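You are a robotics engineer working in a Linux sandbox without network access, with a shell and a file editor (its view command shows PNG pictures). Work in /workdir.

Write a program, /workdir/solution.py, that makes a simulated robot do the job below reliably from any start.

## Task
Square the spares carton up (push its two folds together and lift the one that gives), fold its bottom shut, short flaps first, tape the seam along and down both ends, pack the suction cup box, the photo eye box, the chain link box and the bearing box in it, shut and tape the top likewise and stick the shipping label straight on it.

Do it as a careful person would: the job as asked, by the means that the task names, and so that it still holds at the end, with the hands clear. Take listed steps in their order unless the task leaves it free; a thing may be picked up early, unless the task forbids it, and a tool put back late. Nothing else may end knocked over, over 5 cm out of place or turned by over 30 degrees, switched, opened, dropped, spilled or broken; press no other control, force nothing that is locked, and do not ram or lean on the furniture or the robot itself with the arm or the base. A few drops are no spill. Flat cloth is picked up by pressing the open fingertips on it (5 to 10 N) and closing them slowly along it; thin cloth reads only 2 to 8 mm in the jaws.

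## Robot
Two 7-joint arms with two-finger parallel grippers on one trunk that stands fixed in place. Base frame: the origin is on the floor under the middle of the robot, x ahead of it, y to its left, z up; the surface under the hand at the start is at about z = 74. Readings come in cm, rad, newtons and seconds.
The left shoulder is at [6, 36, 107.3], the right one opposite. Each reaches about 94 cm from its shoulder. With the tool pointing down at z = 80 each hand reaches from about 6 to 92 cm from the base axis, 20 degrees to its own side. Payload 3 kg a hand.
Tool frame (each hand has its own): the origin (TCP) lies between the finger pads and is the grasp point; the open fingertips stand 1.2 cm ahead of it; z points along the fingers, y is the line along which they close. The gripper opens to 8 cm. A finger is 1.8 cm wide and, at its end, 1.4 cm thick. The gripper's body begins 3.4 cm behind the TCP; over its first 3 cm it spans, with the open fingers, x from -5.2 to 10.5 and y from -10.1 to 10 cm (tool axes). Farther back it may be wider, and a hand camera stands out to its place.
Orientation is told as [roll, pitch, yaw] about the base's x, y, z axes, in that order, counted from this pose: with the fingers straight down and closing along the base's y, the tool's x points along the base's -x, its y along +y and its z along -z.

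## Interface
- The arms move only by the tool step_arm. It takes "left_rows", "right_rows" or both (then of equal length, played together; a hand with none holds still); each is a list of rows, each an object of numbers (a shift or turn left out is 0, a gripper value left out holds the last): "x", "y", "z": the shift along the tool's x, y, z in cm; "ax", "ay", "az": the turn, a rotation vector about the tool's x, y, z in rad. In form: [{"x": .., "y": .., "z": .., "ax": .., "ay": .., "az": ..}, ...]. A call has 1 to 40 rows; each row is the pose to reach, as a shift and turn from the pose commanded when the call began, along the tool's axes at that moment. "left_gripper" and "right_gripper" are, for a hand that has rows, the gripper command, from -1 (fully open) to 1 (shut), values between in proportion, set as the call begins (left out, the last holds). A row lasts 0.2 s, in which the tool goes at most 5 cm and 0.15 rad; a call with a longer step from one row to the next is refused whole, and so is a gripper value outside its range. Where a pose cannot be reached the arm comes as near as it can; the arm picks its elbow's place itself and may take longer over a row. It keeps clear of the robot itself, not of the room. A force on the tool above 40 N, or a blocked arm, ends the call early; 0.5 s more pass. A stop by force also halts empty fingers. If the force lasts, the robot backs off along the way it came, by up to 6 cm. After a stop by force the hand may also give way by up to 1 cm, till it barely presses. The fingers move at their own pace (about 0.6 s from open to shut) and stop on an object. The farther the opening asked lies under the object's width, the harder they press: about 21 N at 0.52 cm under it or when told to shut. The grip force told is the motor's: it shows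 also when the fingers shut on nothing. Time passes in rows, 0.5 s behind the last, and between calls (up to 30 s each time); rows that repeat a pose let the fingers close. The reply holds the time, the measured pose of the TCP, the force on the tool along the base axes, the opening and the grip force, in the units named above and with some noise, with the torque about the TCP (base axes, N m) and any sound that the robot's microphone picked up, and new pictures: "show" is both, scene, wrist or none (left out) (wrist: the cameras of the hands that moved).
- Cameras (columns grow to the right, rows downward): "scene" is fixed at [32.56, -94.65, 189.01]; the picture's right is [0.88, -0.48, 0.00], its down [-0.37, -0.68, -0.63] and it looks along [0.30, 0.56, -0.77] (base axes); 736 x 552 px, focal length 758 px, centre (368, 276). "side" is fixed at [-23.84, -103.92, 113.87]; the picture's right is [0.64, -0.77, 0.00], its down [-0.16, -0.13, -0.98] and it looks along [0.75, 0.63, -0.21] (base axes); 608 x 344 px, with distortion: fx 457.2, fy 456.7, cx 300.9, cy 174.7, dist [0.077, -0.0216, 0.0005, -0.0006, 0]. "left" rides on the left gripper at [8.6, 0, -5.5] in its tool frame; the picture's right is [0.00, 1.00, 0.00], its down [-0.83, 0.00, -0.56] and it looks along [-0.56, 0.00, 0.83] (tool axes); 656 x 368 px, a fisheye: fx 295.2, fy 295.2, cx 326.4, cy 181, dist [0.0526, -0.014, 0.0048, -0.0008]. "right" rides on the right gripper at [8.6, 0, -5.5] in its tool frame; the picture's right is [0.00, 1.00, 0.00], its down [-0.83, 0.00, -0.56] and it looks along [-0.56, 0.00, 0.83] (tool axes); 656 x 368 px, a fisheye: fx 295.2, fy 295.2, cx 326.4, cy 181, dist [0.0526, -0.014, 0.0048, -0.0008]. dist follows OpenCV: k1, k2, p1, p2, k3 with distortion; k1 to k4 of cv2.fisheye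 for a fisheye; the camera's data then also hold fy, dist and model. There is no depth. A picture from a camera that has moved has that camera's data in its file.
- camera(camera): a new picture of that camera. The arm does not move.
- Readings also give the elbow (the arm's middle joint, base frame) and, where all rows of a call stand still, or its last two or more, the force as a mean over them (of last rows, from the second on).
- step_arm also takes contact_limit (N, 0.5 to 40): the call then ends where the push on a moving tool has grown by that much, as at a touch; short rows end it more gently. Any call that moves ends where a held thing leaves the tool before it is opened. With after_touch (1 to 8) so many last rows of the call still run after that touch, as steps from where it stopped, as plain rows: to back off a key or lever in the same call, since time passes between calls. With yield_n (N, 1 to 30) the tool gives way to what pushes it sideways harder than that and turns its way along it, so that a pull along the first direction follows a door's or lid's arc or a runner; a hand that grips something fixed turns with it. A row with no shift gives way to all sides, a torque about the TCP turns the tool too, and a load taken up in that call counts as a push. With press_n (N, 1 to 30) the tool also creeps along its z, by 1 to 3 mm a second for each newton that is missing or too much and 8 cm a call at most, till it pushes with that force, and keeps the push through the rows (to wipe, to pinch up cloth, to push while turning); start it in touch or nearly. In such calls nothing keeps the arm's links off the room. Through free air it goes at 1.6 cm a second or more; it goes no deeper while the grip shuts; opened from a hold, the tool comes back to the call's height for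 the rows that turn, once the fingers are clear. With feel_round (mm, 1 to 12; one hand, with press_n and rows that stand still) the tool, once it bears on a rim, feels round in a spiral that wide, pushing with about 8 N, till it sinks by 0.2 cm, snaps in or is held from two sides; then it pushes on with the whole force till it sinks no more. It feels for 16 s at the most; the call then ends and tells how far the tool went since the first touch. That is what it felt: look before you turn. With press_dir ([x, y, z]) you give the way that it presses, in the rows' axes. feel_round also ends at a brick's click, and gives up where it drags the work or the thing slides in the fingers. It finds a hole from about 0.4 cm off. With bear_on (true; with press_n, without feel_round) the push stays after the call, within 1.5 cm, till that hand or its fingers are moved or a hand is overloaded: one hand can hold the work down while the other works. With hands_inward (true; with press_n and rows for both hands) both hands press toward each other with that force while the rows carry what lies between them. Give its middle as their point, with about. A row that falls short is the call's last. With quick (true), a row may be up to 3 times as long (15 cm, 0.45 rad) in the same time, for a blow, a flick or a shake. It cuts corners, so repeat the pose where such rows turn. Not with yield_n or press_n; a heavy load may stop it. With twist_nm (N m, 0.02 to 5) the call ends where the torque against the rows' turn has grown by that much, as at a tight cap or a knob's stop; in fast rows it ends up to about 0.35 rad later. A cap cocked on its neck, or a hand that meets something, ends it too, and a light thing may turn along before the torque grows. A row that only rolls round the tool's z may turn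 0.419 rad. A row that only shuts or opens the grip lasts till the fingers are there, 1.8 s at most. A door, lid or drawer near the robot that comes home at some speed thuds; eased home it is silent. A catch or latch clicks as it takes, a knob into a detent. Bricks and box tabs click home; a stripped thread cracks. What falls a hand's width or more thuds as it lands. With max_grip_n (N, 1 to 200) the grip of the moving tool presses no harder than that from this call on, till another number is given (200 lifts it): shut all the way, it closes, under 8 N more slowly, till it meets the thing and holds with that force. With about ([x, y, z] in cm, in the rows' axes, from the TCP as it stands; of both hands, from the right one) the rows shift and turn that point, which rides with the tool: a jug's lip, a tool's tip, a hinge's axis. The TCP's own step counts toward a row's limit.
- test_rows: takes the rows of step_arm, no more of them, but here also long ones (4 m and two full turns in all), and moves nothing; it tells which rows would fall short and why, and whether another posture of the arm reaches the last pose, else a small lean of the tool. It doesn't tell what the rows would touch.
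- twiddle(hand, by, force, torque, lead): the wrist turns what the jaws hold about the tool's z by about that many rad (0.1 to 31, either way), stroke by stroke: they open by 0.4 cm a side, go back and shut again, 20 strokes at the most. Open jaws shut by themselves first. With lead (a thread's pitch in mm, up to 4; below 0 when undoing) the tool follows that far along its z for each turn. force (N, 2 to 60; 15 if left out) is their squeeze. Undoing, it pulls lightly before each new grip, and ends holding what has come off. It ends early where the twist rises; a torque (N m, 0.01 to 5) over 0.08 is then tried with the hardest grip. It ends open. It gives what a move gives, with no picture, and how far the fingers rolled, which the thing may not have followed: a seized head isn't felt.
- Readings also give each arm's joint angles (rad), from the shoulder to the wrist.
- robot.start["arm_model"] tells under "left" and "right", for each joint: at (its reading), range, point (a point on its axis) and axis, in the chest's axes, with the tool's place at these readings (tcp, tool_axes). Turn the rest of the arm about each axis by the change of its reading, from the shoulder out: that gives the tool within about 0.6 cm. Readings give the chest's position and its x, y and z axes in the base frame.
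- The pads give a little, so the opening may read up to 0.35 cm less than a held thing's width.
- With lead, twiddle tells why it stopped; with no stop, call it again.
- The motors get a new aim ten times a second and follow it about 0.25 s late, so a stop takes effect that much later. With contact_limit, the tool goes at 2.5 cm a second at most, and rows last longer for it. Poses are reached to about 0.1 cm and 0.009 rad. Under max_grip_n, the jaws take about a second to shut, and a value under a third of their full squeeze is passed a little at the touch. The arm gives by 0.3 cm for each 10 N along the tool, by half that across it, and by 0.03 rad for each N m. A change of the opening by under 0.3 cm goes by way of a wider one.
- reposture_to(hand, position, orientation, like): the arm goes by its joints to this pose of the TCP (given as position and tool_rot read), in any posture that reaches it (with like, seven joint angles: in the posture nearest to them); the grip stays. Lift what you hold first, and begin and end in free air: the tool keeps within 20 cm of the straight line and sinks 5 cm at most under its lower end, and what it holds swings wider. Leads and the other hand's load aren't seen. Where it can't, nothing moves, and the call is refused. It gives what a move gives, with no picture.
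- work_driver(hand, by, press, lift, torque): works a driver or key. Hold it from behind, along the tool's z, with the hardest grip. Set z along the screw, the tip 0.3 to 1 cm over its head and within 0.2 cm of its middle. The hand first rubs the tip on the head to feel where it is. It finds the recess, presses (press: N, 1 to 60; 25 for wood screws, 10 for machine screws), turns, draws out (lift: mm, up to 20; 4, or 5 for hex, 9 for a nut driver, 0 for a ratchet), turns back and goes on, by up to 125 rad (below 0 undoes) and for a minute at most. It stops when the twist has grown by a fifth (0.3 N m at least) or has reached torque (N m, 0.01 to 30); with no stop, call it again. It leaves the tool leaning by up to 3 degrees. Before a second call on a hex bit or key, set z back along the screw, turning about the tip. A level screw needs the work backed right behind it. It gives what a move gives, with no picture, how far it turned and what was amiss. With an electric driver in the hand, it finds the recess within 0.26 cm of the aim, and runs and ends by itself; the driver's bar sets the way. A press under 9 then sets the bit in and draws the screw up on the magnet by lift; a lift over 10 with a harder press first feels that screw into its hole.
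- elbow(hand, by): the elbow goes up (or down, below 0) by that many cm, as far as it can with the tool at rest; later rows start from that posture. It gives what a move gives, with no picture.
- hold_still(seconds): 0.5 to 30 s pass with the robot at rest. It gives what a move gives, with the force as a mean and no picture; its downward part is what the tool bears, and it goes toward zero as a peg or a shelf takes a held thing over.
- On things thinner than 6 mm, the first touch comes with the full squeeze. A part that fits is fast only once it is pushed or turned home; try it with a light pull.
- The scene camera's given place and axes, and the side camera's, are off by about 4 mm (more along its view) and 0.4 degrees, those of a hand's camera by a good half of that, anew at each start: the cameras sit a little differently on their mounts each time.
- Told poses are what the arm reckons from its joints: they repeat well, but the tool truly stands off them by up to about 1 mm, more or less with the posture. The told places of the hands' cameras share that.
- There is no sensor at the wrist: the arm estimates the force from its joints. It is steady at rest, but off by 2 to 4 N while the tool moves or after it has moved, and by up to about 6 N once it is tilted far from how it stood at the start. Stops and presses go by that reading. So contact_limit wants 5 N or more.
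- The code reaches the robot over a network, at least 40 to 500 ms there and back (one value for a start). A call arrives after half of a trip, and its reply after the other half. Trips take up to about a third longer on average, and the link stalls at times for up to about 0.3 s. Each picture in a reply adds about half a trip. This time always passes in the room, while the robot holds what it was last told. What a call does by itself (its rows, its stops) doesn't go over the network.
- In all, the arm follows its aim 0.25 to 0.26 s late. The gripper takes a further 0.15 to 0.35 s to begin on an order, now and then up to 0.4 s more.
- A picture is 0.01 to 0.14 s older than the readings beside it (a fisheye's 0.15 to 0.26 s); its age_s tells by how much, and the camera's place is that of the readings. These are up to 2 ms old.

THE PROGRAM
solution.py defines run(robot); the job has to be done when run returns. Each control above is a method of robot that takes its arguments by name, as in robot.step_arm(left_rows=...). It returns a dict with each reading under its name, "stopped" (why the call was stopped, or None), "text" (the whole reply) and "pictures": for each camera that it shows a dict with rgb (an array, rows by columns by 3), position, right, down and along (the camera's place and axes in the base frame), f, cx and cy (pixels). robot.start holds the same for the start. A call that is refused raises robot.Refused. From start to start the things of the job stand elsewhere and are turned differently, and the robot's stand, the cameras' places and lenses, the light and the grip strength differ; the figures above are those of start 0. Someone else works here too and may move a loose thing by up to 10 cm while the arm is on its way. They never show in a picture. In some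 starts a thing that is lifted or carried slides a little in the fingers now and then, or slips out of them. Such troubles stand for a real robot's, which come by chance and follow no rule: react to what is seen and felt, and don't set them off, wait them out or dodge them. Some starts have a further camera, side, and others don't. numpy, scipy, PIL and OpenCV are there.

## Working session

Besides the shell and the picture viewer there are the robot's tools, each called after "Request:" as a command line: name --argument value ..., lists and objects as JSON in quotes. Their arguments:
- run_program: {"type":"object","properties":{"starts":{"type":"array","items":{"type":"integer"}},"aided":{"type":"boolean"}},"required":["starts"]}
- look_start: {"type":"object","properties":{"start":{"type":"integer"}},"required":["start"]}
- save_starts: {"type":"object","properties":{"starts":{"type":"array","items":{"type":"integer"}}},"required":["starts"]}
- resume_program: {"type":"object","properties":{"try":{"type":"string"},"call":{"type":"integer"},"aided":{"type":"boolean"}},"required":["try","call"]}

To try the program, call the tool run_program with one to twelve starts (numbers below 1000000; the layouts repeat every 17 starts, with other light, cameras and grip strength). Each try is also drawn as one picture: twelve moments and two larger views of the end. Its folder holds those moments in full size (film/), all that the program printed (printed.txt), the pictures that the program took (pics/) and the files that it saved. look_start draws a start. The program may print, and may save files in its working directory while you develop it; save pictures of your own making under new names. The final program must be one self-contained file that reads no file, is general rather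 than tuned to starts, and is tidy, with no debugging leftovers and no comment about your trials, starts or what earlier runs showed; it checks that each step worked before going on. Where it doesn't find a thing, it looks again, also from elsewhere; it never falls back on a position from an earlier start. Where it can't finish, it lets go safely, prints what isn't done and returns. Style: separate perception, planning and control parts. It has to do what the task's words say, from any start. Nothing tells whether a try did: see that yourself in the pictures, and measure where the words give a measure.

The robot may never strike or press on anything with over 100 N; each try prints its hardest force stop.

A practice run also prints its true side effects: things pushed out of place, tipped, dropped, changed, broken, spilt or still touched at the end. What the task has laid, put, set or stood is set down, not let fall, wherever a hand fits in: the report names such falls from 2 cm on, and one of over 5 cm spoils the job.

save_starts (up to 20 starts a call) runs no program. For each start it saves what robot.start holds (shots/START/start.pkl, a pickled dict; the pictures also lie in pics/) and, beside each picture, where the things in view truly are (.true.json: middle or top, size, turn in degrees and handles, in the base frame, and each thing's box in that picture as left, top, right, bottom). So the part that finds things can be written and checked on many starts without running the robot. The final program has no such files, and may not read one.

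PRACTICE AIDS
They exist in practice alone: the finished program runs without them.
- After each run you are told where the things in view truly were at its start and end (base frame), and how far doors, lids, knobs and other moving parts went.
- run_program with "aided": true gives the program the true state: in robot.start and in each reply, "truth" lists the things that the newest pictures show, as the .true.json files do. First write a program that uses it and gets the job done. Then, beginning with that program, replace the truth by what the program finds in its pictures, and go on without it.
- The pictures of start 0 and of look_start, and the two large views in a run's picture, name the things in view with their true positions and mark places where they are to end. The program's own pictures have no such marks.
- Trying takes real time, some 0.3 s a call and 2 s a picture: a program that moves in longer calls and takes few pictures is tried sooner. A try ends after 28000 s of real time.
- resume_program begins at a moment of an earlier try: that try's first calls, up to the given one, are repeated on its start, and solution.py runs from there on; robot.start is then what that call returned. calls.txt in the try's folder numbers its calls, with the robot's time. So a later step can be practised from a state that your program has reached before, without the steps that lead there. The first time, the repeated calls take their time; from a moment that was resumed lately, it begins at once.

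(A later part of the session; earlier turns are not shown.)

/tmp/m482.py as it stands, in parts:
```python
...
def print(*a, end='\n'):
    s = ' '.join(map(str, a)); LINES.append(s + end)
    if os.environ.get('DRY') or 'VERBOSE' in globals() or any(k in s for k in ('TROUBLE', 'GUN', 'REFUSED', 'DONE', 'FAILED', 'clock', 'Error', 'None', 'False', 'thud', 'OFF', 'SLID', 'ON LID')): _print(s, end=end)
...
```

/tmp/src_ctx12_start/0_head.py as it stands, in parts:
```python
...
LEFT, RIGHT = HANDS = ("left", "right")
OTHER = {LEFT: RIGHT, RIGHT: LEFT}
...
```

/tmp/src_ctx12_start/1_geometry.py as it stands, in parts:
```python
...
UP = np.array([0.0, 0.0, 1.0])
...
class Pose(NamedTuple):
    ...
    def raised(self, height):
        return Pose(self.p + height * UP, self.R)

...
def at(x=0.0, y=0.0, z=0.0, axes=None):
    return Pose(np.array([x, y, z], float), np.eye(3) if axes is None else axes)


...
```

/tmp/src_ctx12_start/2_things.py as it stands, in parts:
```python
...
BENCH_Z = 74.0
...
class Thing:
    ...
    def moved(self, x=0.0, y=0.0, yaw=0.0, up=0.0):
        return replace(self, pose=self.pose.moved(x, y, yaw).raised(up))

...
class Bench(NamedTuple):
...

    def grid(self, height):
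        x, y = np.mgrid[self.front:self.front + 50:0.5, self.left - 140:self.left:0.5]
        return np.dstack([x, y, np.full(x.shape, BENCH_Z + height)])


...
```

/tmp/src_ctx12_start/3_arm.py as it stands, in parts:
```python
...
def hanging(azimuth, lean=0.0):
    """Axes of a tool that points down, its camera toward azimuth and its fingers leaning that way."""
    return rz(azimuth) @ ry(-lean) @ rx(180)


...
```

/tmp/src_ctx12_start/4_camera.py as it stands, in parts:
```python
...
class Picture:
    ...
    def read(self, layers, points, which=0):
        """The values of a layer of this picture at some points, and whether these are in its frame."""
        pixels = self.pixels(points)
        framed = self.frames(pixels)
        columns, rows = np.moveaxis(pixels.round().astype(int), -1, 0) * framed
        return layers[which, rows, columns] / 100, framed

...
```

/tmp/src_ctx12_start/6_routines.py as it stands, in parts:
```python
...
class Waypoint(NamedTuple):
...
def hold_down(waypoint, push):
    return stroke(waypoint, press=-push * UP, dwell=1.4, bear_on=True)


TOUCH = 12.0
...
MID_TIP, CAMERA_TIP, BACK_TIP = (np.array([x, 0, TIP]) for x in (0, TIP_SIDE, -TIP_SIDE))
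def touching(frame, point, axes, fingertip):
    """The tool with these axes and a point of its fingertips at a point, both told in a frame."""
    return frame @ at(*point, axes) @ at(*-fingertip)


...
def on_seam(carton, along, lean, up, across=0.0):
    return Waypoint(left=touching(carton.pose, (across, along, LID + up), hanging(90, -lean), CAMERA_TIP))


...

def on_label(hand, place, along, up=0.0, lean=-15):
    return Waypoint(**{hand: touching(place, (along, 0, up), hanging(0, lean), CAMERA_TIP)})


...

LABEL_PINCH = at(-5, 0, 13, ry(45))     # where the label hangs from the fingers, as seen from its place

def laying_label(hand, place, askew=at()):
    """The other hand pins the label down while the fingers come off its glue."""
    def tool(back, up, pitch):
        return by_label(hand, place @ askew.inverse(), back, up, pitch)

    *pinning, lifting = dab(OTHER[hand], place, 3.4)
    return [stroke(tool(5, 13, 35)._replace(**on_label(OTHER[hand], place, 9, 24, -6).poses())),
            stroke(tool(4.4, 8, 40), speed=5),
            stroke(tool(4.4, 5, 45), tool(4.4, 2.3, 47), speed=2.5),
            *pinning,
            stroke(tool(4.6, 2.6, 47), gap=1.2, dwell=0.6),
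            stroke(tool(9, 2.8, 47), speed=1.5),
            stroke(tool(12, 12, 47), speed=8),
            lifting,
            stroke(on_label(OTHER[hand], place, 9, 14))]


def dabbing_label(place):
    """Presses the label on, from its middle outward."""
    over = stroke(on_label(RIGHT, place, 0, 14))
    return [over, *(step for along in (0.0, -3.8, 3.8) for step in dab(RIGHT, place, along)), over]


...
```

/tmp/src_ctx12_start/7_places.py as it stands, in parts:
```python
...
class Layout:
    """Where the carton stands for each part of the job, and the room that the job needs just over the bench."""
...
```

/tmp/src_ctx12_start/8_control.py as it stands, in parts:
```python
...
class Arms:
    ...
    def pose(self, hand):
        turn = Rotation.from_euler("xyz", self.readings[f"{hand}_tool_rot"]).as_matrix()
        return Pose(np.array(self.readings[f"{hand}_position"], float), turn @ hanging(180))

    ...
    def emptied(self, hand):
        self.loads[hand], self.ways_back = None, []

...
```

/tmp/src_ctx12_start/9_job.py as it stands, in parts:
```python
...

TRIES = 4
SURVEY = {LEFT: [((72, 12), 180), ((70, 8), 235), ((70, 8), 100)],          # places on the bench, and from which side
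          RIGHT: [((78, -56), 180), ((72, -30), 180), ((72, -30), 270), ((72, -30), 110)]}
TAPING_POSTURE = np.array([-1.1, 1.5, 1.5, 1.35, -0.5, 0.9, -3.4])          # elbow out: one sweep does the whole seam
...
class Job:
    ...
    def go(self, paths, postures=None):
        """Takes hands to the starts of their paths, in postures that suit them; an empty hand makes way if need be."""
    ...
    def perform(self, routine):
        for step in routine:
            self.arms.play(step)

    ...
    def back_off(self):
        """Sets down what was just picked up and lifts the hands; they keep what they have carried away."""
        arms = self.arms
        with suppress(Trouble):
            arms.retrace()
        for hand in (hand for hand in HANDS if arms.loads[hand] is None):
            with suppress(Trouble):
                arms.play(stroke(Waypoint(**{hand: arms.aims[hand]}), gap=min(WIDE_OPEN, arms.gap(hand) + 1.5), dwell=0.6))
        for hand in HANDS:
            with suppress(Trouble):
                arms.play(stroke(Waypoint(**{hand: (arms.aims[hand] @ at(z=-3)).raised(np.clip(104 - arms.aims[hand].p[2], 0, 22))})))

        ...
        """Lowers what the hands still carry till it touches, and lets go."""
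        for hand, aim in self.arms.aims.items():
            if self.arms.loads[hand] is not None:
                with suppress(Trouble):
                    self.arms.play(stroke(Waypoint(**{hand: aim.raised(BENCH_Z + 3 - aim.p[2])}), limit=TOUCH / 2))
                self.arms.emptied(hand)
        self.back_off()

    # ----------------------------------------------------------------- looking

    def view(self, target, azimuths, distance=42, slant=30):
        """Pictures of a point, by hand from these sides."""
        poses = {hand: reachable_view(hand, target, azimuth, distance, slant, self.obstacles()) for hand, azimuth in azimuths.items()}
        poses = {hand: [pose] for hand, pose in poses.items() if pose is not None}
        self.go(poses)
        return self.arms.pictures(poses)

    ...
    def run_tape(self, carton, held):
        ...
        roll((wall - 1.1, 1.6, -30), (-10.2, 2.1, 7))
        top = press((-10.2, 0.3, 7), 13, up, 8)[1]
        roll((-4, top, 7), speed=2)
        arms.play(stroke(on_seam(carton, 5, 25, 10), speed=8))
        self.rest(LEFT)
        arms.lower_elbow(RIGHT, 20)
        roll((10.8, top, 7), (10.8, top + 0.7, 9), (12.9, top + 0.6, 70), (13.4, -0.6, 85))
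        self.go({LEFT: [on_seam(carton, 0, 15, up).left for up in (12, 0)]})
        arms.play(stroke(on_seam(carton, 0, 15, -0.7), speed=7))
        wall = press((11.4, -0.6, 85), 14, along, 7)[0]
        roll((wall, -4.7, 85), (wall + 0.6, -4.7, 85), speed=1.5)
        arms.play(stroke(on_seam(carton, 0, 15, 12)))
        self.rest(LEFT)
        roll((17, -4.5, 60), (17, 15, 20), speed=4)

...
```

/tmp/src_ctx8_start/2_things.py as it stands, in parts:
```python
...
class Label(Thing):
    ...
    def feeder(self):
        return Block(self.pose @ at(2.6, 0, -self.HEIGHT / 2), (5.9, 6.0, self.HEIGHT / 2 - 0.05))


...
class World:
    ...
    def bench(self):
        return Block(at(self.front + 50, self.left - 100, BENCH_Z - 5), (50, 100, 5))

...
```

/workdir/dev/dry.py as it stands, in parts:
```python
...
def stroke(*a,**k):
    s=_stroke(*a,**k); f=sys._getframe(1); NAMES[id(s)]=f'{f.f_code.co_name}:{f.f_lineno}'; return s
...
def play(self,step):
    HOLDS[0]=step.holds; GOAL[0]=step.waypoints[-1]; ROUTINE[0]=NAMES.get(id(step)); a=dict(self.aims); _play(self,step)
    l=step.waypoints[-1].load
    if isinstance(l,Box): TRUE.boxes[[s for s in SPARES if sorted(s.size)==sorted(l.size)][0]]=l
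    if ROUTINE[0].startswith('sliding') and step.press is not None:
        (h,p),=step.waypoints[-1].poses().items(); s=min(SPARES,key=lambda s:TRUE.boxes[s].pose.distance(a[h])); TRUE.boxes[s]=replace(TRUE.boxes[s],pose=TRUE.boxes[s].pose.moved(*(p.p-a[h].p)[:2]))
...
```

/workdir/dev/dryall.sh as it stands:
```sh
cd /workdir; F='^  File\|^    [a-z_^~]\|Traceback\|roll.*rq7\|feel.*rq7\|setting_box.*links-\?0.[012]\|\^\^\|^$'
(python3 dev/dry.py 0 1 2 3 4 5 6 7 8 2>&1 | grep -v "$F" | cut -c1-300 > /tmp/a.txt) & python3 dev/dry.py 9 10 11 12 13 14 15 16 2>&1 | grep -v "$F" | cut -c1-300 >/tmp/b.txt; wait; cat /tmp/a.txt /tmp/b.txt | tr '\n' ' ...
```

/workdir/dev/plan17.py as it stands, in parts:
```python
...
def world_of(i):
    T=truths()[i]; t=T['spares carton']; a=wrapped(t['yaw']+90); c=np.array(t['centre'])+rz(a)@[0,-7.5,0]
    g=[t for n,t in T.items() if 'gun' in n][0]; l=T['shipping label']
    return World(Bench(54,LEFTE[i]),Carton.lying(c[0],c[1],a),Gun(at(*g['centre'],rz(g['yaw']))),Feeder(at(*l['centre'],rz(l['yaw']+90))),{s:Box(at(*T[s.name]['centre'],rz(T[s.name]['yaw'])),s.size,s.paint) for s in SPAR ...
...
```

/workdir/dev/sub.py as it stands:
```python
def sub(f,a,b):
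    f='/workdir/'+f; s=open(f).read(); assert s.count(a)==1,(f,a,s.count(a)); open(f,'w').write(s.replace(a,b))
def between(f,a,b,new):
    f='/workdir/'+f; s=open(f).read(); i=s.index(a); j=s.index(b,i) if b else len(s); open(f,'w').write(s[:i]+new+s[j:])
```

```bash
cd /workdir; cat src/5b_finding.py; cat dev/log.py; cat dev/x_drop.py
```

```text
# ============================================== perception: finding the things

SLIGHTLY = (0.5, 0.5, 3.0)      # spreads of a shift and a turn


def likely_places(pictures, points, paint, radius, count, around=()):
    """Middles of the patches of a paint, of about that radius, among a grid of points."""
    votes, weights = 0.0, 0.1
    for picture in pictures:
        weight = picture.shows(points, around) * (45 / norm(points - picture.pose.p).clip(min=45)) ** 2
        votes, weights = votes + weight * picture.read(picture.tint(paint), points)[0], weights + weight
    patches = np.subtract(*(cv2.GaussianBlur(votes / weights, (0, 0), size * radius, borderType=cv2.BORDER_CONSTANT) for size in (1.4, 3)))
    peaks = (patches == cv2.dilate(patches, np.ones((9, 9)))) & (patches > max(0.012, 0.15 * patches.max()))
    return points[peaks][np.argsort(-patches[peaks])[:count]]


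def nearest_views(pictures, thing, around, count=3):
    points = thing.outline().mean(1)
    return sorted(pictures, key=lambda picture: -picture.shows(points, around).sum() / picture.pose.distance(thing.pose))[:count]


def best_fit(pictures, guesses, span, turn, around=(), pivot=None, least=(0.2, 0.3)):
    """The best of some guesses at a rigid thing, fitted; None unless its edges and its paint agree at least so well."""
    def fitted(guess):
        views = nearest_views(pictures, guess, around)
        return searched(views, searched(views, guess, span, turn, 0.8, around, pivot), 0.6, 8, 0.3, around, pivot)

    found = max(map(fitted, guesses), key=lambda found: agreement(pictures, found, around), default=None)
    if found is None:
        return None
    found = refined(pictures, partial(found.slid, pivot or at(*found.pose.p)), SLIGHTLY, around)
    return found if np.greater(agreement(pictures, found, around)[1:], least).all() else None


def ways_to_lie(spare, x, y, ground):
    sizes = [spare.size[first:] + spare.size[:first] for first in range(3)]
    return [Box(at(x, y, ground + size[2] / 2), size, spare.paint) for size in sizes]


def find_box(pictures, world, spare):
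    places = likely_places(pictures, world.bench.grid(0.7 * spare.size[2]), spare.paint, 3.0, 4)
    guesses = [box for x, y, _ in places for box in ways_to_lie(spare, x, y, BENCH_Z)]
    return best_fit(pictures, guesses, 3.2, 90, world.solids(without=[world.boxes.get(spare)]))


def find_gun(pictures, world):
    around, guesses = world.solids(without=[world.gun]), []
    for height, axes in Gun.WAYS_TO_REST:
        for place in likely_places(pictures, world.bench.grid(height), TAPE, 5.0, 3, around):
            gun = Gun(at(*place, axes) @ at(*-Gun.ROLL))
            guesses.append(searched(nearest_views(pictures, gun, around), gun, 4.5, 180, 1.5, around, at(*place)))
    guesses.sort(key=lambda gun: agreement(pictures, gun, around, 0.9))
    return best_fit(pictures, guesses[-5:], 1.6, 10, around, least=(0.14, 0.25))


def find_feeder(pictures, world):
    places = likely_places(pictures, world.bench.grid(Feeder.HEIGHT), WHITE, 4.0, 4)
    return best_fit(pictures, [Feeder(at(*place)) for place in places], 3.2, 70, world.solids(without=[world.feeder]))


def find_label(pictures, place):
    return best_fit(pictures, [Label(place)], 4.8, 40)


def find_held(pictures, thing, tool):
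    """A thing between the fingers, where it may have slid and turned."""
    return best_fit(pictures, [thing], 2.4, 25, pivot=tool @ at(axes=rx(90)))


def reshaped(pictures, carton, around=()):
    """The carton with its walls and flaps at the angles that the pictures show."""
    def best(options):
        return max(options, key=lambda option: agreement(pictures, option, around, 0.4).total + 2 * (option is options[0]))

    def vary(x, y, yaw, skew, *flaps):
        return replace(carton.moved(x, y, yaw), flaps=tuple(np.add(carton.flaps, flaps))).with_skew(carton.skew + skew)

    if carton.flaps == SHUT:
        return refined(pictures, replace(carton, skew=90.0).moved, SLIGHTLY, around)
    for which in () if carton.lies else (BACK_FLAP, FRONT_FLAP, LEFT_FLAP, RIGHT_FLAP):
        carton = best([carton] + [carton.with_flap(which, angle) for angle in range(-95, 96, 5)])
    return refined(pictures, vary, SLIGHTLY + (3,) * 5, around)


def find_carton(pictures, world, guesses):
    """The carton in about one of the guessed shapes, near where it was guessed or, failing that, farther off."""
    around = world.solids(without=[world.carton])

    def fitted(guess, span, turn):
        views = nearest_views(pictures, guess, around)
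        return reshaped(views, searched(views, searched(views, guess, span, turn, 1.2, around), 1.2, 6, 0.4, around), around)

    for span, turn, enough in ((2.4, 10, 0.3), (13, 50, 0.22)):
        found = max((fitted(guess, span, turn) for guess in guesses), key=lambda found: agreement(pictures, found, around))
        if agreement(pictures, found, around).edges > enough:
            return found
    return None


def track_carton(pictures, carton, around=()):
    """The carton's exact place, if it still stands about where it did."""
    near, far = (refined(pictures, searched(pictures, guess, 1.5, 5, 0.5, around).moved, SLIGHTLY, around)
                 for guess in (carton, searched(pictures, carton, 11, 20, 1.2, around)))
    here, there = agreement(pictures, near, around), agreement(pictures, far, around)
    return near if here.edges > 0.23 and (here.total > there.total or near.pose.distance(far.pose) < 0.5) else None


def find_packed(pictures, carton, spare):
    """A box in the open carton, told in the carton's frame."""
    walls, floor = carton.solids(), carton.pose.p[2] + FLOOR
    x, y = np.mgrid[-HALF_WIDTH:HALF_WIDTH:0.5, -HALF_LENGTH:HALF_LENGTH:0.5]
    places = likely_places(pictures, carton.pose.to_base(np.dstack([x, y, 0 * x])), spare.paint, 3.0, 2)
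    guesses = [box for x, y, _ in places for ground in (floor, floor + 3.1) for box in ways_to_lie(spare, x, y, ground)]
    box = best_fit(pictures, guesses, 3.2, 90, walls)
    if box is None:
        return None
    box = refined(pictures, box.moved, SLIGHTLY + (0.5,), walls)
    return replace(box, pose=carton.pose.inverse() @ box.pose)


def tape_cover(pictures, carton):
    """For the seam and both its ends, the share that is seen to differ from the card on either side."""
    def covered(picture, lines):
        layers = np.log(cv2.GaussianBlur(picture.rgb, (0, 0), 1.2) + 8.0).transpose(2, 0, 1)
        card, tape = 100 * picture.read(layers, lines[..., None, :], np.arange(3))[0].reshape(2, 2, -1, 3)
        seen = picture.shows(lines.reshape(-1, 3), carton.solids()).reshape(4, -1).all(0)
        return seen & (norm(card[:, None] - tape).min((0, 1)) > 0.2)

    parts = zip(*(carton.tape_lines(aside) for aside in (-5.0, 5.0, -0.8, 0.8)))
    return [np.any([covered(picture, np.array(lines)) for picture in pictures], 0).mean() for lines in parts]


def is_taped(pictures, carton):
    return carton.flaps == SHUT and np.greater(tape_cover(pictures, carton), (0.7, 0.87, 0.7)).all()


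def find_flat_carton(pictures, bench):
    guesses = [Carton.lying(x, y, 0) for x, y, _ in likely_places(pictures, bench.grid(1.0), CARD, 10.0, 3)]
    guesses = [searched(nearest_views(pictures, guess, ()), guess, 15, 60, 1.5) for guess in guesses]
    return best_fit(pictures, guesses, 1.6, 6, least=(0.2, -1))


def find_bench(pictures):
    def edge(start, end, direction, places):
        line = pieces_of(np.linspace((*start, BENCH_Z), (*end, BENCH_Z), 60)) + places[0] * np.array(direction)
        shifts = np.outer(places - places[0], direction)
        return places[np.argmax(sum(seen.nearness(0.3, shifts).sum(1) for seen in sightings(pictures, line, ())))]

    return Bench(edge((0, -70), (0, 20), (1, 0, 0), np.arange(48, 64, 0.25)), edge((60, 0), (105, 0), (0, 1, 0), np.arange(15, 60, 0.25)))


def find_world(pictures):
    world = World(find_bench(pictures))
    world.carton = find_flat_carton(pictures, world.bench)
    world.feeder = find_feeder(pictures, world)
    world.gun = find_gun(pictures, world)
    for spare in SPARES:
        world.boxes[spare] = find_box(pictures, world, spare)
    return world if len(world.things()) == 3 + len(SPARES) else None


def calibrated(pictures, world):
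    """How the cameras sit on their mounts, and the world, such that pictures from all sides agree."""
    def changed(change):
        mountings = {hand: Pose(part[:3], Rotation.from_rotvec(part[3:], degrees=True).as_matrix())
                     for hand, part in zip(HANDS, change[:12].reshape(2, 6))}
        carton, gun, feeder, *boxes = (thing.moved(*part) for thing, part in zip(world.things(), change[12:].reshape(-1, 3)))
        return mountings, World(world.bench, carton, gun, feeder, dict(zip(SPARES, boxes)))

    def scene(change):
        mountings, things = changed(change)
        return [picture.remounted(mountings[picture.hand]) for picture in pictures], things

    return changed(best_change(scene, (0.15, 0.15, 0.25, 0.15, 0.15, 0.15) * 2 + SLIGHTLY * len(world.things()), reaches=(3, 2, 1.5, 1.2, 1.2)))


# ---------------------------------------------------------------- dev: logging, checkpoints
import resource, pickle, time, os, sys, types, base64, zlib, traceback
def _register():
    m = types.ModuleType('sol'); m.__dict__.update(globals()); sys.modules['sol'] = m
    for c in (Pose, Block, Carton, Box, Spare, Gun, Label, Feeder, Paint, Bench, World, Layout, Picture, Grasp, Waypoint, Stroke): c.__module__ = 'sol'
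_init = Picture.__init__
def _pinit(self, data, *a):
    _init(self, data, *a); self.truth = data.get('truth'); self.clock = data.get('clock')
Picture.__init__ = _pinit
def _get(self): return {**{k: v for k, v in self.__dict__.items() if k in ('hand', 'told', 'pose', 'focal', 'centre', 'bend', 'gap', 'other_arm', 'truth', 'clock')}, 'rgb': self.rgb if isinstance(self.rgb, bytes) else cv2.imencode('.png', self.rgb)[1].tobytes()}
def _set(self, d):
    self.__dict__.update(d); self.rgb = cv2.imdecode(np.frombuffer(d['rgb'], np.uint8), 1)
    if 'occluders' in d: o = d['occluders']; self.gap = norm(o[-1, :3] - o[-5, :3]) - FINGER; o = o[:-len(hand_balls(0))]; self.other_arm = o[o[:, 3] > 0]
Picture.__getstate__, Picture.__setstate__ = _get, _set
def _copy(self): o = object.__new__(Picture); o.__dict__.update(self.__dict__); return o
Picture.__copy__ = _copy
def brief(x):
    if isinstance(x, Carton): return f"C({x.pose.p[0]:.1f},{x.pose.p[1]:.1f},{x.pose.yaw:.0f}){'L' if x.lies else ''} k{x.skew:.0f} f" + ','.join(f'{a:.0f}' for a in x.flaps)
    if isinstance(x, Pose): return f"({x.p[0]:.1f},{x.p[1]:.1f},{x.p[2]:.1f},{x.yaw:.0f})"
    if hasattr(x, 'pose'): return type(x).__name__[0] + brief(x.pose)
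    if isinstance(x, World): return f"W {x.bench}"
    if isinstance(x, (dict, tuple)): return ''
    return str(x)[:60]
def refusal(kw):
    h, A = kw['hand'], JOB.arms; a, b = A.joints(h), np.array(kw['like']); o = arm_balls(OTHER[h], A.joints(OTHER[h]), hand_balls(4)); Q = [mix(a, b, t) for t in np.linspace(0, 1, 11)]
    apart = [distance_between(arm_balls(h, q, hand_balls(4)), o) for q in Q]; z = [forward(h, q)[0].p[2] for q in Q]
    return f"{a.round(2).tolist()}>{b.round(2).tolist()} {A.pose(h).p.round()}>{np.round(kw['position'])} apart {apart[0]:.0f}/{min(apart):.0f}/{apart[-1]:.0f} sink {min(z[0], z[-1]) - min(z):.0f}".replace(', ', ',')
class Proxy:
    def __init__(s, r): s.r, s.start, s.Refused, s.clock, s.n, s.pics = r, r.start, r.Refused, 0, 0, 0
    def __getattr__(s, name):
        def call(**kw):
            s.n += 1
            try: r = getattr(s.r, name)(**kw)
            except s.Refused as e: print(f'  [{s.clock:.0f}] REFUSED', kw.get('hand'), refusal(kw) if 'no way there' in str(e) else name + str(e)[:150]); raise
            s.clock = r.get('clock', s.clock)
            if name == 'camera':
                s.pics += 1
                for p in r['pictures'].values(): p['truth'] = r.get('truth'); p['clock'] = s.clock
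            h = str(r.get('heard') or '').replace('rip', '').strip(', ')
            if h: print(f'  [{s.clock:.0f}] heard', h)
            return r
        return call
LOG = []; RESUME = None; STOP = 99; QUIET = ('track_carton',); _print = print; LINES = []
def print(*a, end='\n'):
    s = ' '.join(map(str, a)); LINES.append(s + end)
    if os.environ.get('DRY') or 'VERBOSE' in globals() or any(k in s for k in ('TROUBLE', 'GUN', 'REFUSED', 'DONE', 'FAILED', 'clock', 'Error', 'None', 'False', 'thud', 'OFF', 'SLID', 'ON LID')): _print(s, end=end)
def light(x):
    if isinstance(x, Picture):
        if '_light' not in x.__dict__: o = copy(x); o.__dict__.pop('edges', 0); o.rgb = cv2.imencode('.png', x.rgb)[1].tobytes(); x._light = o
        return x._light
    if isinstance(x, World): return replace(x, boxes=dict(x.boxes), packed=dict(x.packed))
    return type(x)(map(light, x)) if type(x) in (list, tuple) else x
def against_truth(name, a, out):
    """error of a finding; '' where no truth is given"""
    P = a[0]
    if not hasattr(out, 'pose') or not truth_of(P): return ''
    if name == 'find_packed': out = replace(out, pose=a[1].pose @ out.pose)
    if isinstance(out, Carton):
        t = true_carton(P, out)
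        if t is None: return ''
        f = 0 if name == 'track_carton' or out.flaps == SHUT else np.abs(np.subtract(t.flaps, out.flaps))[::1 + (min(out.flaps[::2]) > 25)].max()
        d, g = t.pose.distance(out.pose), t.pose.angle(out.pose); return f'e{d:.1f}/{g:.0f}/{f:.0f}' + (' OFF ' + brief(t)) * bool(d > .6 or g > 3 or f > 8 or abs(t.skew - out.skew) > 4)
    if isinstance(out, Gun):
        t = next((t for n, t in truth_of(P).items() if 'gun' in n and 'handles' in t), None)
        if t is None: return ''
        c, h = out.pose.to_local(t['centre']), out.pose.to_local(t['handles'][0]) - (-9.35, -1.75, 0); r = c + (c - h) * 1.5
        return f'e{norm(c):.1f} roller{r.round(1)}' + ' OFF' * bool(norm(r) > .8)
    if isinstance(out, Box): t = true_box(P, next(s for s in SPARES if s.paint == out.paint)); t = t and t.turned_like(out)
    else: t = true_label(P)
    if t is None: return ''
    d, g = t.pose.distance(out.pose), abs(wrapped(t.pose.yaw - out.pose.yaw, 180)); return f'e{d:.1f}/{g:.0f}' + (' OFF ' + brief(t)) * bool(d > .6 or g > 5)
DEPTH = [0]
def logged(name):
    fn = globals()[name]
    def call(*a, **k):
        if DEPTH[0]: return fn(*a, **k)
        t = time.process_time(); DEPTH[0] += 1
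        try: out = fn(*a, **k)
        finally: DEPTH[0] -= 1
        LOG.append((STEP, name, light(a), k, light(out)))
        try: e = against_truth(name, a, out)
        except Exception as x: e = repr(x)
        if name == 'find_held' and out: e += f' slid {(a[2].to_local(out.pose.p) - a[2].to_local(a[1].pose.p)).round(1)} {out.pose.angle(a[1].pose):.0f}' + ' SLID' * bool(out.pose.distance(a[1].pose) > 1)
        if name == 'find_label' and out: e += ' ON LID ' + brief(a[1].inverse() @ out.pose)
        if name == 'is_taped': e += str(np.round(tape_cover(a[0], replace(a[1], flaps=SHUT)), 2))
        print(f'  [{ROBOT.clock:.0f}]', name, *(s.name[:2] for s in a if isinstance(s, Spare)), brief(out), e, *([f'{time.process_time() - t:.0f}s'] if time.process_time() - t > 5 else []))
        return out
    globals()[name] = call
def _note(self, t): print(f'  [{ROBOT.clock:.0f}] TROUBLE', f's{STEP}', str(t).split(';')[0][:110], '<', ' '.join(f'{f.name}:{f.lineno}' for f in traceback.extract_tb(t.__traceback__)[1:4] if f.name not in ('perform', 'play', 'check', '_lplay')), LAST[0], np.round(self.arms.pose(LEFT).p), np.round(self.arms.pose(RIGHT).p))
Job.note = _note
LAST = ['']; NAMED = {}; _stroke0 = stroke
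def stroke(*a, **k):
    s = _stroke0(*a, **k); f = sys._getframe(1)
    while f.f_code.co_name in ('pinch', 'through', 'stroke'): f = f.f_back
    NAMED[id(s)] = f'{f.f_code.co_name}:{f.f_lineno}'; return s
_play0 = Arms.play
def _lplay(self, step): LAST[0] = NAMED.get(id(step)); _play0(self, step); LAST[0] = ''
Arms.play = _lplay
_feel = Arms.feel
def _lfeel(self, *a):
    F, play = [], self.play
    def recorded(step): play(step); F.append(self.force(RIGHT) @ a[1])
    self.play = recorded
    try: return _feel(self, *a)
    finally: del self.play; print(f'  [{ROBOT.clock:.0f}] felt', len(F) - 1, ' '.join(f'{f:.1f}' for f in F))
Arms.feel = _lfeel
_pictures = Arms.pictures
def _lpictures(self, hands):
    out = _pictures(self, hands); LOG.append((STEP, 'pictures', (light(out),), dict(aims=dict(self.aims), gaps={h: self.gap(h) for h in HANDS}), None)); return out
Arms.pictures = _lpictures
def dev_job(robot):
    global ROBOT, STEP, JOB
    _register(); STEP = 0
    for n in list(globals()):
        if n.startswith(('find_', 'track_')) or n in ('calibrated', 'is_taped'): logged(n)
    ROBOT = robot = Proxy(robot); JOB = job = Job(robot); first = 0; marks = {}
    if RESUME: first, job.world, job.layout, job.arms.mountings = pickle.loads(zlib.decompress(base64.b64decode(RESUME)))
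    return job, first
def run(robot):
    global STEP
    t0 = time.time(); job, first = dev_job(robot); robot = ROBOT; marks = {}
    try:
        if 'experiment' in globals(): return experiment(job)
        for STEP, (name, step) in list(enumerate(job.steps()))[first:STOP]:
            if job.layout and STEP > 3: job.layout.room = job.layout.room[::5].astype(np.float32)
            marks[STEP] = (robot.clock, base64.b64encode(zlib.compress(pickle.dumps((STEP, job.world, job.layout, job.arms.mountings)))).decode())
            print(f'{STEP} {name} [{robot.clock:.0f}]'); step()
        if STOP == 99: job.rest(*HANDS)
        print('DONE', end=' ')
    except Trouble as t: job.note(t); print('FAILED', end=' '); job.give_up()
    except Exception: print(traceback.format_exc()[-900:])
    finally:
        print(f'clock {robot.clock:.0f} calls {robot.n} pics {robot.pics} real {time.time() - t0:.0f} cpu {time.process_time():.0f} MB {resource.getrusage(0).ru_maxrss >> 10}')
        if not os.environ.get('DRY'): open('lines.txt', 'w').write(''.join(LINES)); pickle.dump(marks, open('marks.pkl', 'wb')); pickle.dump(LOG, open('log.pkl', 'wb'))
DROP=[-1]
def _drop(A):
    DROP[0]=-1; g=A.pose(RIGHT)@GUN_GRIP.inverse(); print(f'[{ROBOT.clock:.0f}] GUN let go at',g.to_base(Gun.ROLL).round(),g.R[2].round(1))
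    A.play(stroke(Waypoint(right=A.aims[RIGHT]),gap=3.2,dwell=0.6)); raise Trouble('let go')
def _hook(name):
    fn=getattr(Arms,name)
    def call(self,*a):
        if DROP[0]>=0 and self.loads[RIGHT] is not None and (name=='feel' or a[0]==RIGHT):
            if DROP[0]==0 or name=='feel': _drop(self)
            DROP[0]-=1
        return fn(self,*a)
    setattr(Arms,name,call)
_hook('reposture'); _hook('feel'); _tgg=to_get_gun
def to_get_gun(w):
    g=w.gun; s=f'[{ROBOT.clock:.0f}] GUN {g.pose.to_base(Gun.ROLL)[:2].round()} h{g.pose.heading:.0f} a{np.argmax([R[2]@g.pose.R[2] for _,R in Gun.WAYS_TO_REST])}'
    try: r=_tgg(w); s+=' '+{5:'take' if is_ready(w) else 'slide',4:'topple',9:'relay'}[len(r)]; return r
    finally: print(s)
_note1=Job.note
Job.note=lambda self,t: str(t)=='let go' or _note1(self,t)
def experiment(job):
    global STEP
    rng=np.random.default_rng(int(abs(job.arms.pose(LEFT).p.prod())*100))
    for STEP in range(4): job.steps()[STEP][1]()
    STEP=4
    for k in rng.permutation([0,2,3,4,5,9])[:4]:
        DROP[0]=k; job.take_gun()
        with job.attempt(): job.use_gun()
        job.return_gun(); job.look_at_carton(replace(job.world.carton,flaps=FOLDED))
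        if ROBOT.clock>1200: break
    job.steps()[4][1](); print('DONE')
```

```bash
cd /workdir; cat > /tmp/e4.py <<'EOF'
exec(open('/workdir/dev/sub.py').read())
f='src/9_job.py'
sub(f,"        arms.play(stroke(on_seam(carton, 0, 15, -0.7), speed=7))\n","        self.perform([stroke(on_seam(carton, 0, 15, 0.2), speed=7), hold_down(on_seam(carton, 0, 15, 0), 22)])\n")
between(f,"        for hand in HANDS:\n            with suppress(Trouble):\n                arms.play(stroke(Waypoint(**{hand: (arms.aims[hand] @ at(z=-3))","    # ----------------------------------------------------------------- looking",'''        for hand in (hand for hand in HANDS if arms.aims[hand].p[2] < CLEAR_Z):
            with suppress(Trouble):
                arms.play(stroke(Waypoint(**{hand: (arms.aims[hand] @ at(z=-3)).raised(min(CLEAR_Z - arms.aims[hand].p[2], 22))})))

    def give_up(self):
        """Lowers what the hands still carry over the bench till it touches, and lets go."""
        for hand, aim in self.arms.aims.items():
            if self.arms.loads[hand] is not None:
                over = self.world.bench.well_over(aim)
                with suppress(Trouble):
                    self.arms.play(stroke(*(Waypoint(**{hand: over.raised(up)}) for up in (0, BENCH_Z + 3 - aim.p[2])), limit=TOUCH / 2))
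                self.arms.emptied(hand)
        self.back_off()

''')
sub(f,"TRIES = 4\n","TRIES = 4\nCLEAR_Z = 104.0         # above all things of the job\n")
sub('src/2_things.py',"    def grid(self, height):","""    def well_over(self, pose):
        return pose.moved(max(0, self.front + 14 - pose.p[0]), min(0, self.left - 14 - pose.p[1]))

    def grid(self, height):""")
EOF
python3 /tmp/e4.py; cat dev/sub.py; sed -n 88,118p src/9_job.py; OMP_NUM_THREADS=1 timeout 500 python3 dev/dry.py 2 2>&1 | tail -20 | cut -c1-250
```

```text
def sub(f,a,b):
    f='/workdir/'+f; s=open(f).read(); assert s.count(a)==1,(f,a,s.count(a)); open(f,'w').write(s.replace(a,b))
def between(f,a,b,new):
    f='/workdir/'+f; s=open(f).read(); i=s.index(a); j=s.index(b,i) if b else len(s); open(f,'w').write(s[:i]+new+s[j:])
            yield
        except Trouble as trouble:
            self.note(trouble)
            self.back_off()

    def note(self, trouble):
        print(f"Trying again: {trouble}")

    def back_off(self):
        """Sets down what was just picked up and lifts the hands; they keep what they have carried away."""
        arms = self.arms
        with suppress(Trouble):
            arms.retrace()
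        for hand in (hand for hand in HANDS if arms.loads[hand] is None):
            with suppress(Trouble):
                arms.play(stroke(Waypoint(**{hand: arms.aims[hand]}), gap=min(WIDE_OPEN, arms.gap(hand) + 1.5), dwell=0.6))
        for hand in (hand for hand in HANDS if arms.aims[hand].p[2] < CLEAR_Z):
            with suppress(Trouble):
                arms.play(stroke(Waypoint(**{hand: (arms.aims[hand] @ at(z=-3)).raised(min(CLEAR_Z - arms.aims[hand].p[2], 22))})))

    def give_up(self):
        """Lowers what the hands still carry over the bench till it touches, and lets go."""
        for hand, aim in self.arms.aims.items():
            if self.arms.loads[hand] is not None:
                over = self.world.bench.well_over(aim)
                with suppress(Trouble):
                    self.arms.play(stroke(*(Waypoint(**{hand: over.raised(up)}) for up in (0, BENCH_Z + 3 - aim.p[2])), limit=TOUCH / 2))
                self.arms.emptied(hand)
        self.back_off()

    # ----------------------------------------------------------------- looking
== start 2
    !! roll:2508 m0.06(rq7) err0.0 dq0.02 apart31.3 links12.6
    !! feel:54 m0.06(rq7) err0.0 dq0.01 apart29.4 links12.6
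    !! roll:2508 m0.08(rq7) err0.0 dq0.01 apart29.4 links12.6
    !! roll:2508 m0.12(rq7) err0.0 dq0.14 apart9.4 links12.6
label clearance 1.5 right C(60.0,-27.0,10) k90 f90,90,90,90
label clearance 1.5 right C(60.0,-27.0,10) k90 f90,90,90,90
    !! dab:1404 m0.37(lq4) err0.0 dq0.05 apart-0.6 links13.5
DONE clock 1243 calls 774 pics 106 real 51 cpu 52 MB 106
```

```bash
cd /workdir; export OMP_NUM_THREADS=1; time bash dev/dryall.sh 2>&1 | cut -c1-200
```

```text
== start 0
    !! dab:1404 m0.37(lq4) err0.0 dq0.05 apart-0.6 links13.5 ok 1254
== start 1
    !! dab:1404 m1.10(rq4) err0.0 dq0.02 apart-0.6 links11.2 ok 1159
== start 2
label clearance 1.5 right C(60.0,-27.0,10) k90 f90,90,90,90
label clearance 1.5 right C(60.0,-27.0,10) k90 f90,90,90,90
    !! dab:1404 m0.37(lq4) err0.0 dq0.05 apart-0.6 links13.5 ok 1243
== start 3
    !! folding_long_flaps:1265 m0.58(rq4) err0.0 dq0.11 apart-2.3 links7.1
    !! folding_long_flaps:1272 m0.90(rq4) err0.0 dq0.00 apart-2.3 links7.1
    !! folding_long_flaps:1273 m0.83(rq4) err0.0 dq0.06 apart-1.5 links8.4
    !! dab:1404 m1.10(rq4) err0.0 dq0.02 apart-0.6 links11.2 ok 1240
== start 4
    !! dab:1404 m1.10(rq4) err0.0 dq0.02 apart-0.6 links11.2 ok 1236
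== start 5
    !! dab:1404 m1.10(rq4) err0.0 dq0.02 apart-0.6 links11.2 ok 1188
== start 6
    !! dab:1404 m1.10(rq4) err0.0 dq0.02 apart-0.6 links11.2 ok 1320
== start 7
label clearance 3.5 left C(63.0,-35.0,10) k90 f90,90,90,90
label clearance 3.5 left C(63.0,-35.0,10) k90 f90,90,90,90
    !! dab:1404 m1.10(rq4) err0.0 dq0.02 apart-0.6 links11.2 ok 1308
== start 8
    !! dab:1404 m1.10(rq4) err0.0 dq0.02 apart-0.6 links11.2 ok 1246
== start 9
    !! dab:1404 m1.10(rq4) err0.0 dq0.02 apart-0.6 links11.2 ok 1196
== start 10
    !! dab:1404 m1.10(rq4) err0.0 dq0.02 apart-0.6 links11.2 ok 1286
== start 11
    !! dab:1404 m1.10(rq4) err0.0 dq0.02 apart-0.6 links11.2 ok 1259
== start 12
    ?? ease left -0.02 close_in C(63.0,-35.0,10) k90 f90,90,90,90 0.4 0.3 0.4 0.1 0.1 0.1 0.1 0.3
    !! taking_label:1388 m0.12(lq5) err0.0 dq0.14 apart58.0 links7.7
    !! pinch:1030 m0.12(lq5) err0.0 dq0.01 apart58.0 links7.7
    !! taking_label:1390 m0.12(lq5) err0.0 dq0.03 apart57.1 links8.3
    !! taking_label:1391 m0.14(lq5) err0.0 dq0.03 apart54.0 links12.1
    !! dab:1404 m1.10(rq4) err0.0 dq0.02 apart-0.6 links11.2 ok 1197
== start 13
    !! dab:1404 m1.10(rq4) err0.0 dq0.02 apart-0.6 links11.2 ok 1211
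== start 14
    !! dab:1404 m1.10(rq4) err0.0 dq0.02 apart-0.6 links11.2 ok 1232
== start 15
label clearance 3.5 left C(63.0,-35.0,10) k90 f90,90,90,90
label clearance 3.5 left C(63.0,-35.0,10) k90 f90,90,90,90
    !! dab:1404 m1.10(rq4) err0.0 dq0.02 apart-0.6 links11.2 ok 1296
== start 16
    !! dab:1404 m1.10(rq4) err0.0 dq0.02 apart-0.6 links11.2 ok 1200
real	8m55.672s
user	16m45.732s
sys	0m0.215s
```

```bash
cd /workdir; export OMP_NUM_THREADS=1; cat > /tmp/e5.py <<'EOF'
exec(open('/workdir/dev/sub.py').read())
f='src/6_routines.py'
between(f,"def on_label(","LABEL_PINCH =",'''def on_label(hand, place, along, up, lean):
    return Waypoint(**{hand: touching(place, (along, 0, up), hanging(0, -lean), CAMERA_TIP)})


def dab(hand, place, along, lean=15):
    over, near, on = (on_label(hand, place, along, up, lean) for up in (2, 0.3, 0))
    return [stroke(over, near, gap=3.0, speed=6), stroke(on, press=-9 * UP, dwell=1.4), stroke(over)]


''')
sub(f,"dab(OTHER[hand], place, 3.4)","dab(OTHER[hand], place, 3.4, lean=28)")
sub(f,"on_label(OTHER[hand], place, 9, 24, -6)","on_label(OTHER[hand], place, 9, 24, 6)")
sub(f,"on_label(OTHER[hand], place, 9, 14)","on_label(OTHER[hand], place, 9, 14, 15)")
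sub(f,"on_label(RIGHT, place, 0, 14)","on_label(RIGHT, place, 0, 14, 15)")
EOF
python3 /tmp/e5.py; cat src/3_arm.py; cat > /tmp/t.py <<'EOF'
exec(open('/workdir/dev/plan17.py').read().split("if __name__")[0])
w=world_of(3); L=Layout(w)
for n in 'opening standing folding taping turned packing aside labelling'.split(): c=getattr(L,n); print(n,c.pose.p.round(1),round(c.pose.yaw))
print(w.feeder.pose.p, w.bench)
EOF
python3 /tmp/t.py
```

```text
# =========================================================== model of the arms

SHOULDER = np.array([6.0, -36.0, 107.3])    # of the right arm; the left is its mirror image
MIRROR = {LEFT: np.diag([1.0, -1.0, 1.0]), RIGHT: np.eye(3)}
UPPER_ARM, ELBOW_CRANK, FOREARM, WRIST_CRANK, HAND_LENGTH = 31.6, 8.25, 38.4, 8.8, 20.7
JOINT_MIN = np.array([-2.862, -1.728, -2.862, 0.467, -2.862, -0.576, -3.648])
JOINT_MAX = np.array([2.862, 1.728, 2.862, 3.037, 2.862, 3.124, 2.077])

WIDE_OPEN = 8.0
FINGER = 1.4                # thickness
TIP = 1.2                   # fingertips, ahead of the TCP
TIP_SIDE = 0.9              # half a finger's width
CAMERA = at(8.6, 0, -5.5, np.array([[0, -0.828, -0.561], [1, 0, 0], [0, -0.561, 0.828]]))
PALM = np.vstack([
    *(ball_row((x, -9.6, z), (x, 9.6, z), 0.8, 11) for x in (-1.3, 1.3) for z in (-4.1, -7.1, -10.1)),
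    ball_row((-3.6, 0, -5.9), (-3.6, 0, -6.5), 2.0, 2),
    ball_row((3, 0, -10), (8, 0, -8), 1.0, 3),
    *(ball_row((x, -0.75, z), (x, 0.75, z), 0.6, 2) for x in (8.2, 10.7) for z in (-5.3, -7.8)),
    ball_row((0, -5.5, -13), (0, 5.5, -13), 3.6, 5),
    ball_row((0, 0, -16), (0, 0, -24), 5.3, 3),
])


def hanging(azimuth, lean=0.0):
    """Axes of a tool that points down, its camera toward azimuth and its fingers leaning that way."""
    return rz(azimuth) @ ry(-lean) @ rx(180)


def drawn_in(hand, pose, by):
    """The pose brought level toward the hand's shoulder."""
    return Pose(pose.p + by * unit((MIRROR[hand] @ SHOULDER - pose.p) * (1, 1, 0)), pose.R)


def hand_balls(gap):
    side = (gap + FINGER) / 2
    return np.vstack([PALM, *(ball_row((x, y, 0.55), (x, y, -2.8), 0.72, 4) for x in (-0.3, 0.3) for y in (-side, side))])


def forward(hand, joints):
    """Pose of the TCP and a cloud of balls for the links."""
    angles = np.degrees(joints)
    axes = rz(angles[0]) @ ry(angles[1]) @ rz(angles[2])
    upper = SHOULDER + UPPER_ARM * axes[:, 2]
    elbow = upper + ELBOW_CRANK * axes[:, 0]
    axes = axes @ ry(angles[3])
    fore = elbow - ELBOW_CRANK * axes[:, 0]
    wrist = fore + FOREARM * axes[:, 2]
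    axes, mirror = axes @ rz(angles[4]) @ ry(angles[5]), MIRROR[hand]
    tcp = wrist - WRIST_CRANK * axes[:, 0] + HAND_LENGTH * axes[:, 2]
    bracket = wrist + 7.8 * axes[:, 1]
    links = np.vstack([ball_row(SHOULDER, upper, 7.0, 4), ball_row(elbow, wrist, 6.8, 8),
                       ball_row(bracket, mix(bracket, fore, 0.3), 5.2, 3)])
    return Pose(mirror @ tcp, mirror @ axes @ rz(angles[6]) @ mirror), placed(links, at(axes=mirror))


def solutions(hand, pose, q7):
    """For a column of angles of the last joint, the four postures that reach a pose; not a number where there is none."""
    mirror = MIRROR[hand]
    x, y, z = (mirror @ pose.R @ mirror).T
    crank = np.cos(q7) * x - np.sin(q7) * y
    wrist = mirror @ pose.p - HAND_LENGTH * z + WRIST_CRANK * crank - SHOULDER
    upper, fore = np.hypot(UPPER_ARM, ELBOW_CRANK), np.hypot(FOREARM, ELBOW_CRANK)

    def dot(a, b):
        return (a * b).sum(-1, keepdims=True)

    found = []
    with np.errstate(invalid="ignore"):
        q4 = JOINT_MIN[3] + np.arccos((dot(wrist, wrist) - upper ** 2 - fore ** 2) / (2 * upper * fore))
        across = ELBOW_CRANK * (np.cos(q4) - 1) - UPPER_ARM * np.sin(q4)
        along = ELBOW_CRANK * np.sin(q4) + UPPER_ARM * np.cos(q4) + FOREARM
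        ahead, aside = dot(wrist, z), -dot(wrist, crank)
        for branch in (1, -1):
            q6 = np.arctan2(aside, ahead) + branch * np.arccos(along / np.hypot(ahead, aside))
            q6 = (q6 + 1.8) % (2 * np.pi) - 1.8
            z5, x5 = np.cos(q6) * z - np.sin(q6) * crank, np.sin(q6) * z + np.cos(q6) * crank
            x4 = (wrist - along * z5) / across
            q5 = np.arctan2(dot(x5, np.cross(z5, x4)), dot(x5, x4))
            z3, x3 = np.cos(q4) * z5 - np.sin(q4) * x4, np.sin(q4) * z5 + np.cos(q4) * x4
            for side in (1, -1):
                q1, q2 = np.arctan2(side * z3[:, 1:2], side * z3[:, :1]), side * np.arccos(z3[:, 2:])
                y2 = np.hstack([-np.sin(q1), np.cos(q1), 0 * q1])
                x2 = np.hstack([np.cos(q1) * np.cos(q2), np.sin(q1) * np.cos(q2), -np.sin(q2)])
                found.append(np.hstack([q1, q2, np.arctan2(dot(x3, y2), dot(x3, x2)), q4, q5, q6, q7]))
    return np.array(found)


def postures(hand, pose, passes=2):
    """The joint angles that reach a pose; each pass spreads them more evenly."""
    last = np.linspace(JOINT_MIN[6], JOINT_MAX[6], 120)
    for _ in range(passes):
        steps = norm(np.diff(np.nan_to_num(solutions(hand, pose, last[:, None])), axis=1)).max(0)
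        way = np.r_[0, np.cumsum(steps.clip(max=1))]
        last = np.interp(np.linspace(0, way[-1], 260), way, last)
    found = np.vstack(solutions(hand, pose, last[:, None]))
    return found[joint_room(found) > 0.02]


def joint_room(joints):
    return np.minimum(joints - JOINT_MIN, JOINT_MAX - joints).min(-1)


def ease(joints):
    """High for a posture well inside the joints' ranges with the elbow up."""
    q1, q2, q3 = joints[..., 0], joints[..., 1], joints[..., 2]
    inward = np.maximum(np.sin(q1) * np.sin(q2) - 0.4, 0)
    return np.minimum(joint_room(joints), 0.6) - 0.12 * np.abs(q3) - 0.02 * np.abs(q1) - 0.4 * inward


def reach(hand, pose):
    """How far inside their ranges the joints can be at a pose."""
    return joint_room(postures(hand, pose, passes=0)).max(initial=-1.0)


def nearest_posture(hand, pose, joints):
    options = postures(hand, pose)
    return options[norm(options - joints).argmin()] if len(options) else None


def best_posture(hand, path, shunned=()):
    """The posture at the start of a path from which the arm follows it most easily, and its ease."""
    starts = postures(hand, path[0])[::2]
    starts = starts[np.argsort(-ease(starts))[:60]]
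    joints, worst = starts, ease(starts)
    for pose in (start.toward(end, share) for start, end in zip(path, path[1:])
                 for share in shares(max(start.distance(end) / 8, start.angle(end) / 12))):
        options = postures(hand, pose)
        if not len(options) or not len(joints):
            return None, -np.inf
        steps = cdist(joints, options)
        joints = options[(steps ** 2 + np.maximum(0.45 - joint_room(options), 0) ** 2).argmin(1)]
        worst = np.where(steps.min(1) > 0.9, -np.inf, np.minimum(worst, ease(joints)))
    if not len(starts) or worst.max() == -np.inf:
        return None, -np.inf
    best = (worst + 0.2 * ease(starts) - sum(0.3 * (norm(starts - other) < 0.7) for other in shunned)).argmax()
    return starts[best], worst[best]
opening [ 64.  -27.5  74.6] 0
standing [ 67.5 -18.   86.6] 30
folding [ 65.  -14.   86.6] 58
taping [ 66.  -16.   86.6] 30
turned [ 66.  -15.   79.2] 5
packing [62.  -7.  79.2] 57
aside [ 65.  -25.   79.2] 20
labelling [ 63.  -35.   79.2] 10
[83.6 -5.  81.5] Bench(front=54, left=33)
```

```bash
cd /workdir; export OMP_NUM_THREADS=1; cat dev/p_survey.py dev/two.sh; ls runs | tr '\n' ' ' | cut -c1-3000 | tail -c 900; du -sh runs; df -h /workdir | tail -1
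```

```text
exec(open('/workdir/dev/logs.py').read())
def err(f,t):
    if isinstance(f,Box): f=f.turned_like(t)
    return f'{f.pose.distance(t.pose):.2f}/{f.pose.angle(t.pose):.1f}'
for r in SURVEYS[int(sys.argv[1])::2]:
    P=survey(r); t0=time.time(); w=find_world(P); t1=time.time()
    if w is None: print(r,'NONE'); continue
    m,w=calibrated(P,w); pickle.dump((m,w),open(f'/workdir/runs/{r}/cal.pkl','wb'))
    T=[true_carton(P,Carton(at(),2)),true_gun(P),true_label(P)]+[true_box(P,s) for s in SPARES]
    print(r[9:],*map(err,w.things(),T),*(np.r_[x.p,Rotation.from_matrix(x.R).as_rotvec(degrees=True)].round(1) for x in m.values()),f'{t1-t0:.0f}s {time.time()-t1:.0f}s',flush=True)
export OMP_NUM_THREADS=1; cd /workdir; (python3 $1 0 > /tmp/a.txt 2>&1 & python3 $1 1 > /tmp/b.txt 2>&1; wait); cat /tmp/a.txt /tmp/b.txt
art15 031_start16 031_start9 032_start11 033_start11 034_start11 035_start11 036_start11 037_start11 038_start11 039_start11 040_start11 041_start11 042_start11 043_start11 044_start11 045_start11 046_start11 047_start11 048_start11 049_start14 049_start2 049_start7 049_start9 050_start9 051_start17 051_start18 051_start19 051_start20 051_start21 051_start22 051_start23 051_start24 051_start25 051_start26 051_start27 051_start28 052_start34 052_start35 052_start37 052_start38 052_start39 052_start40 053_start35 054_start36 054_start41 054_start42 054_start43 054_start44 054_start45 054_start46 054_start47 054_start48 054_start49 055_start36 055_start37 055_start39 055_start41 055_start42 055_start43 055_start44 055_start45 055_start46 055_start47 055_start48 055_start49 056_start36 056_start37 056_start39 056_start41 056_start42 056_start44 056_start48 056_start49 heldbox.pkl taped.pkl 
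3.6G	runs
/dev/vda        252G  5.1G   77G   7% /
```

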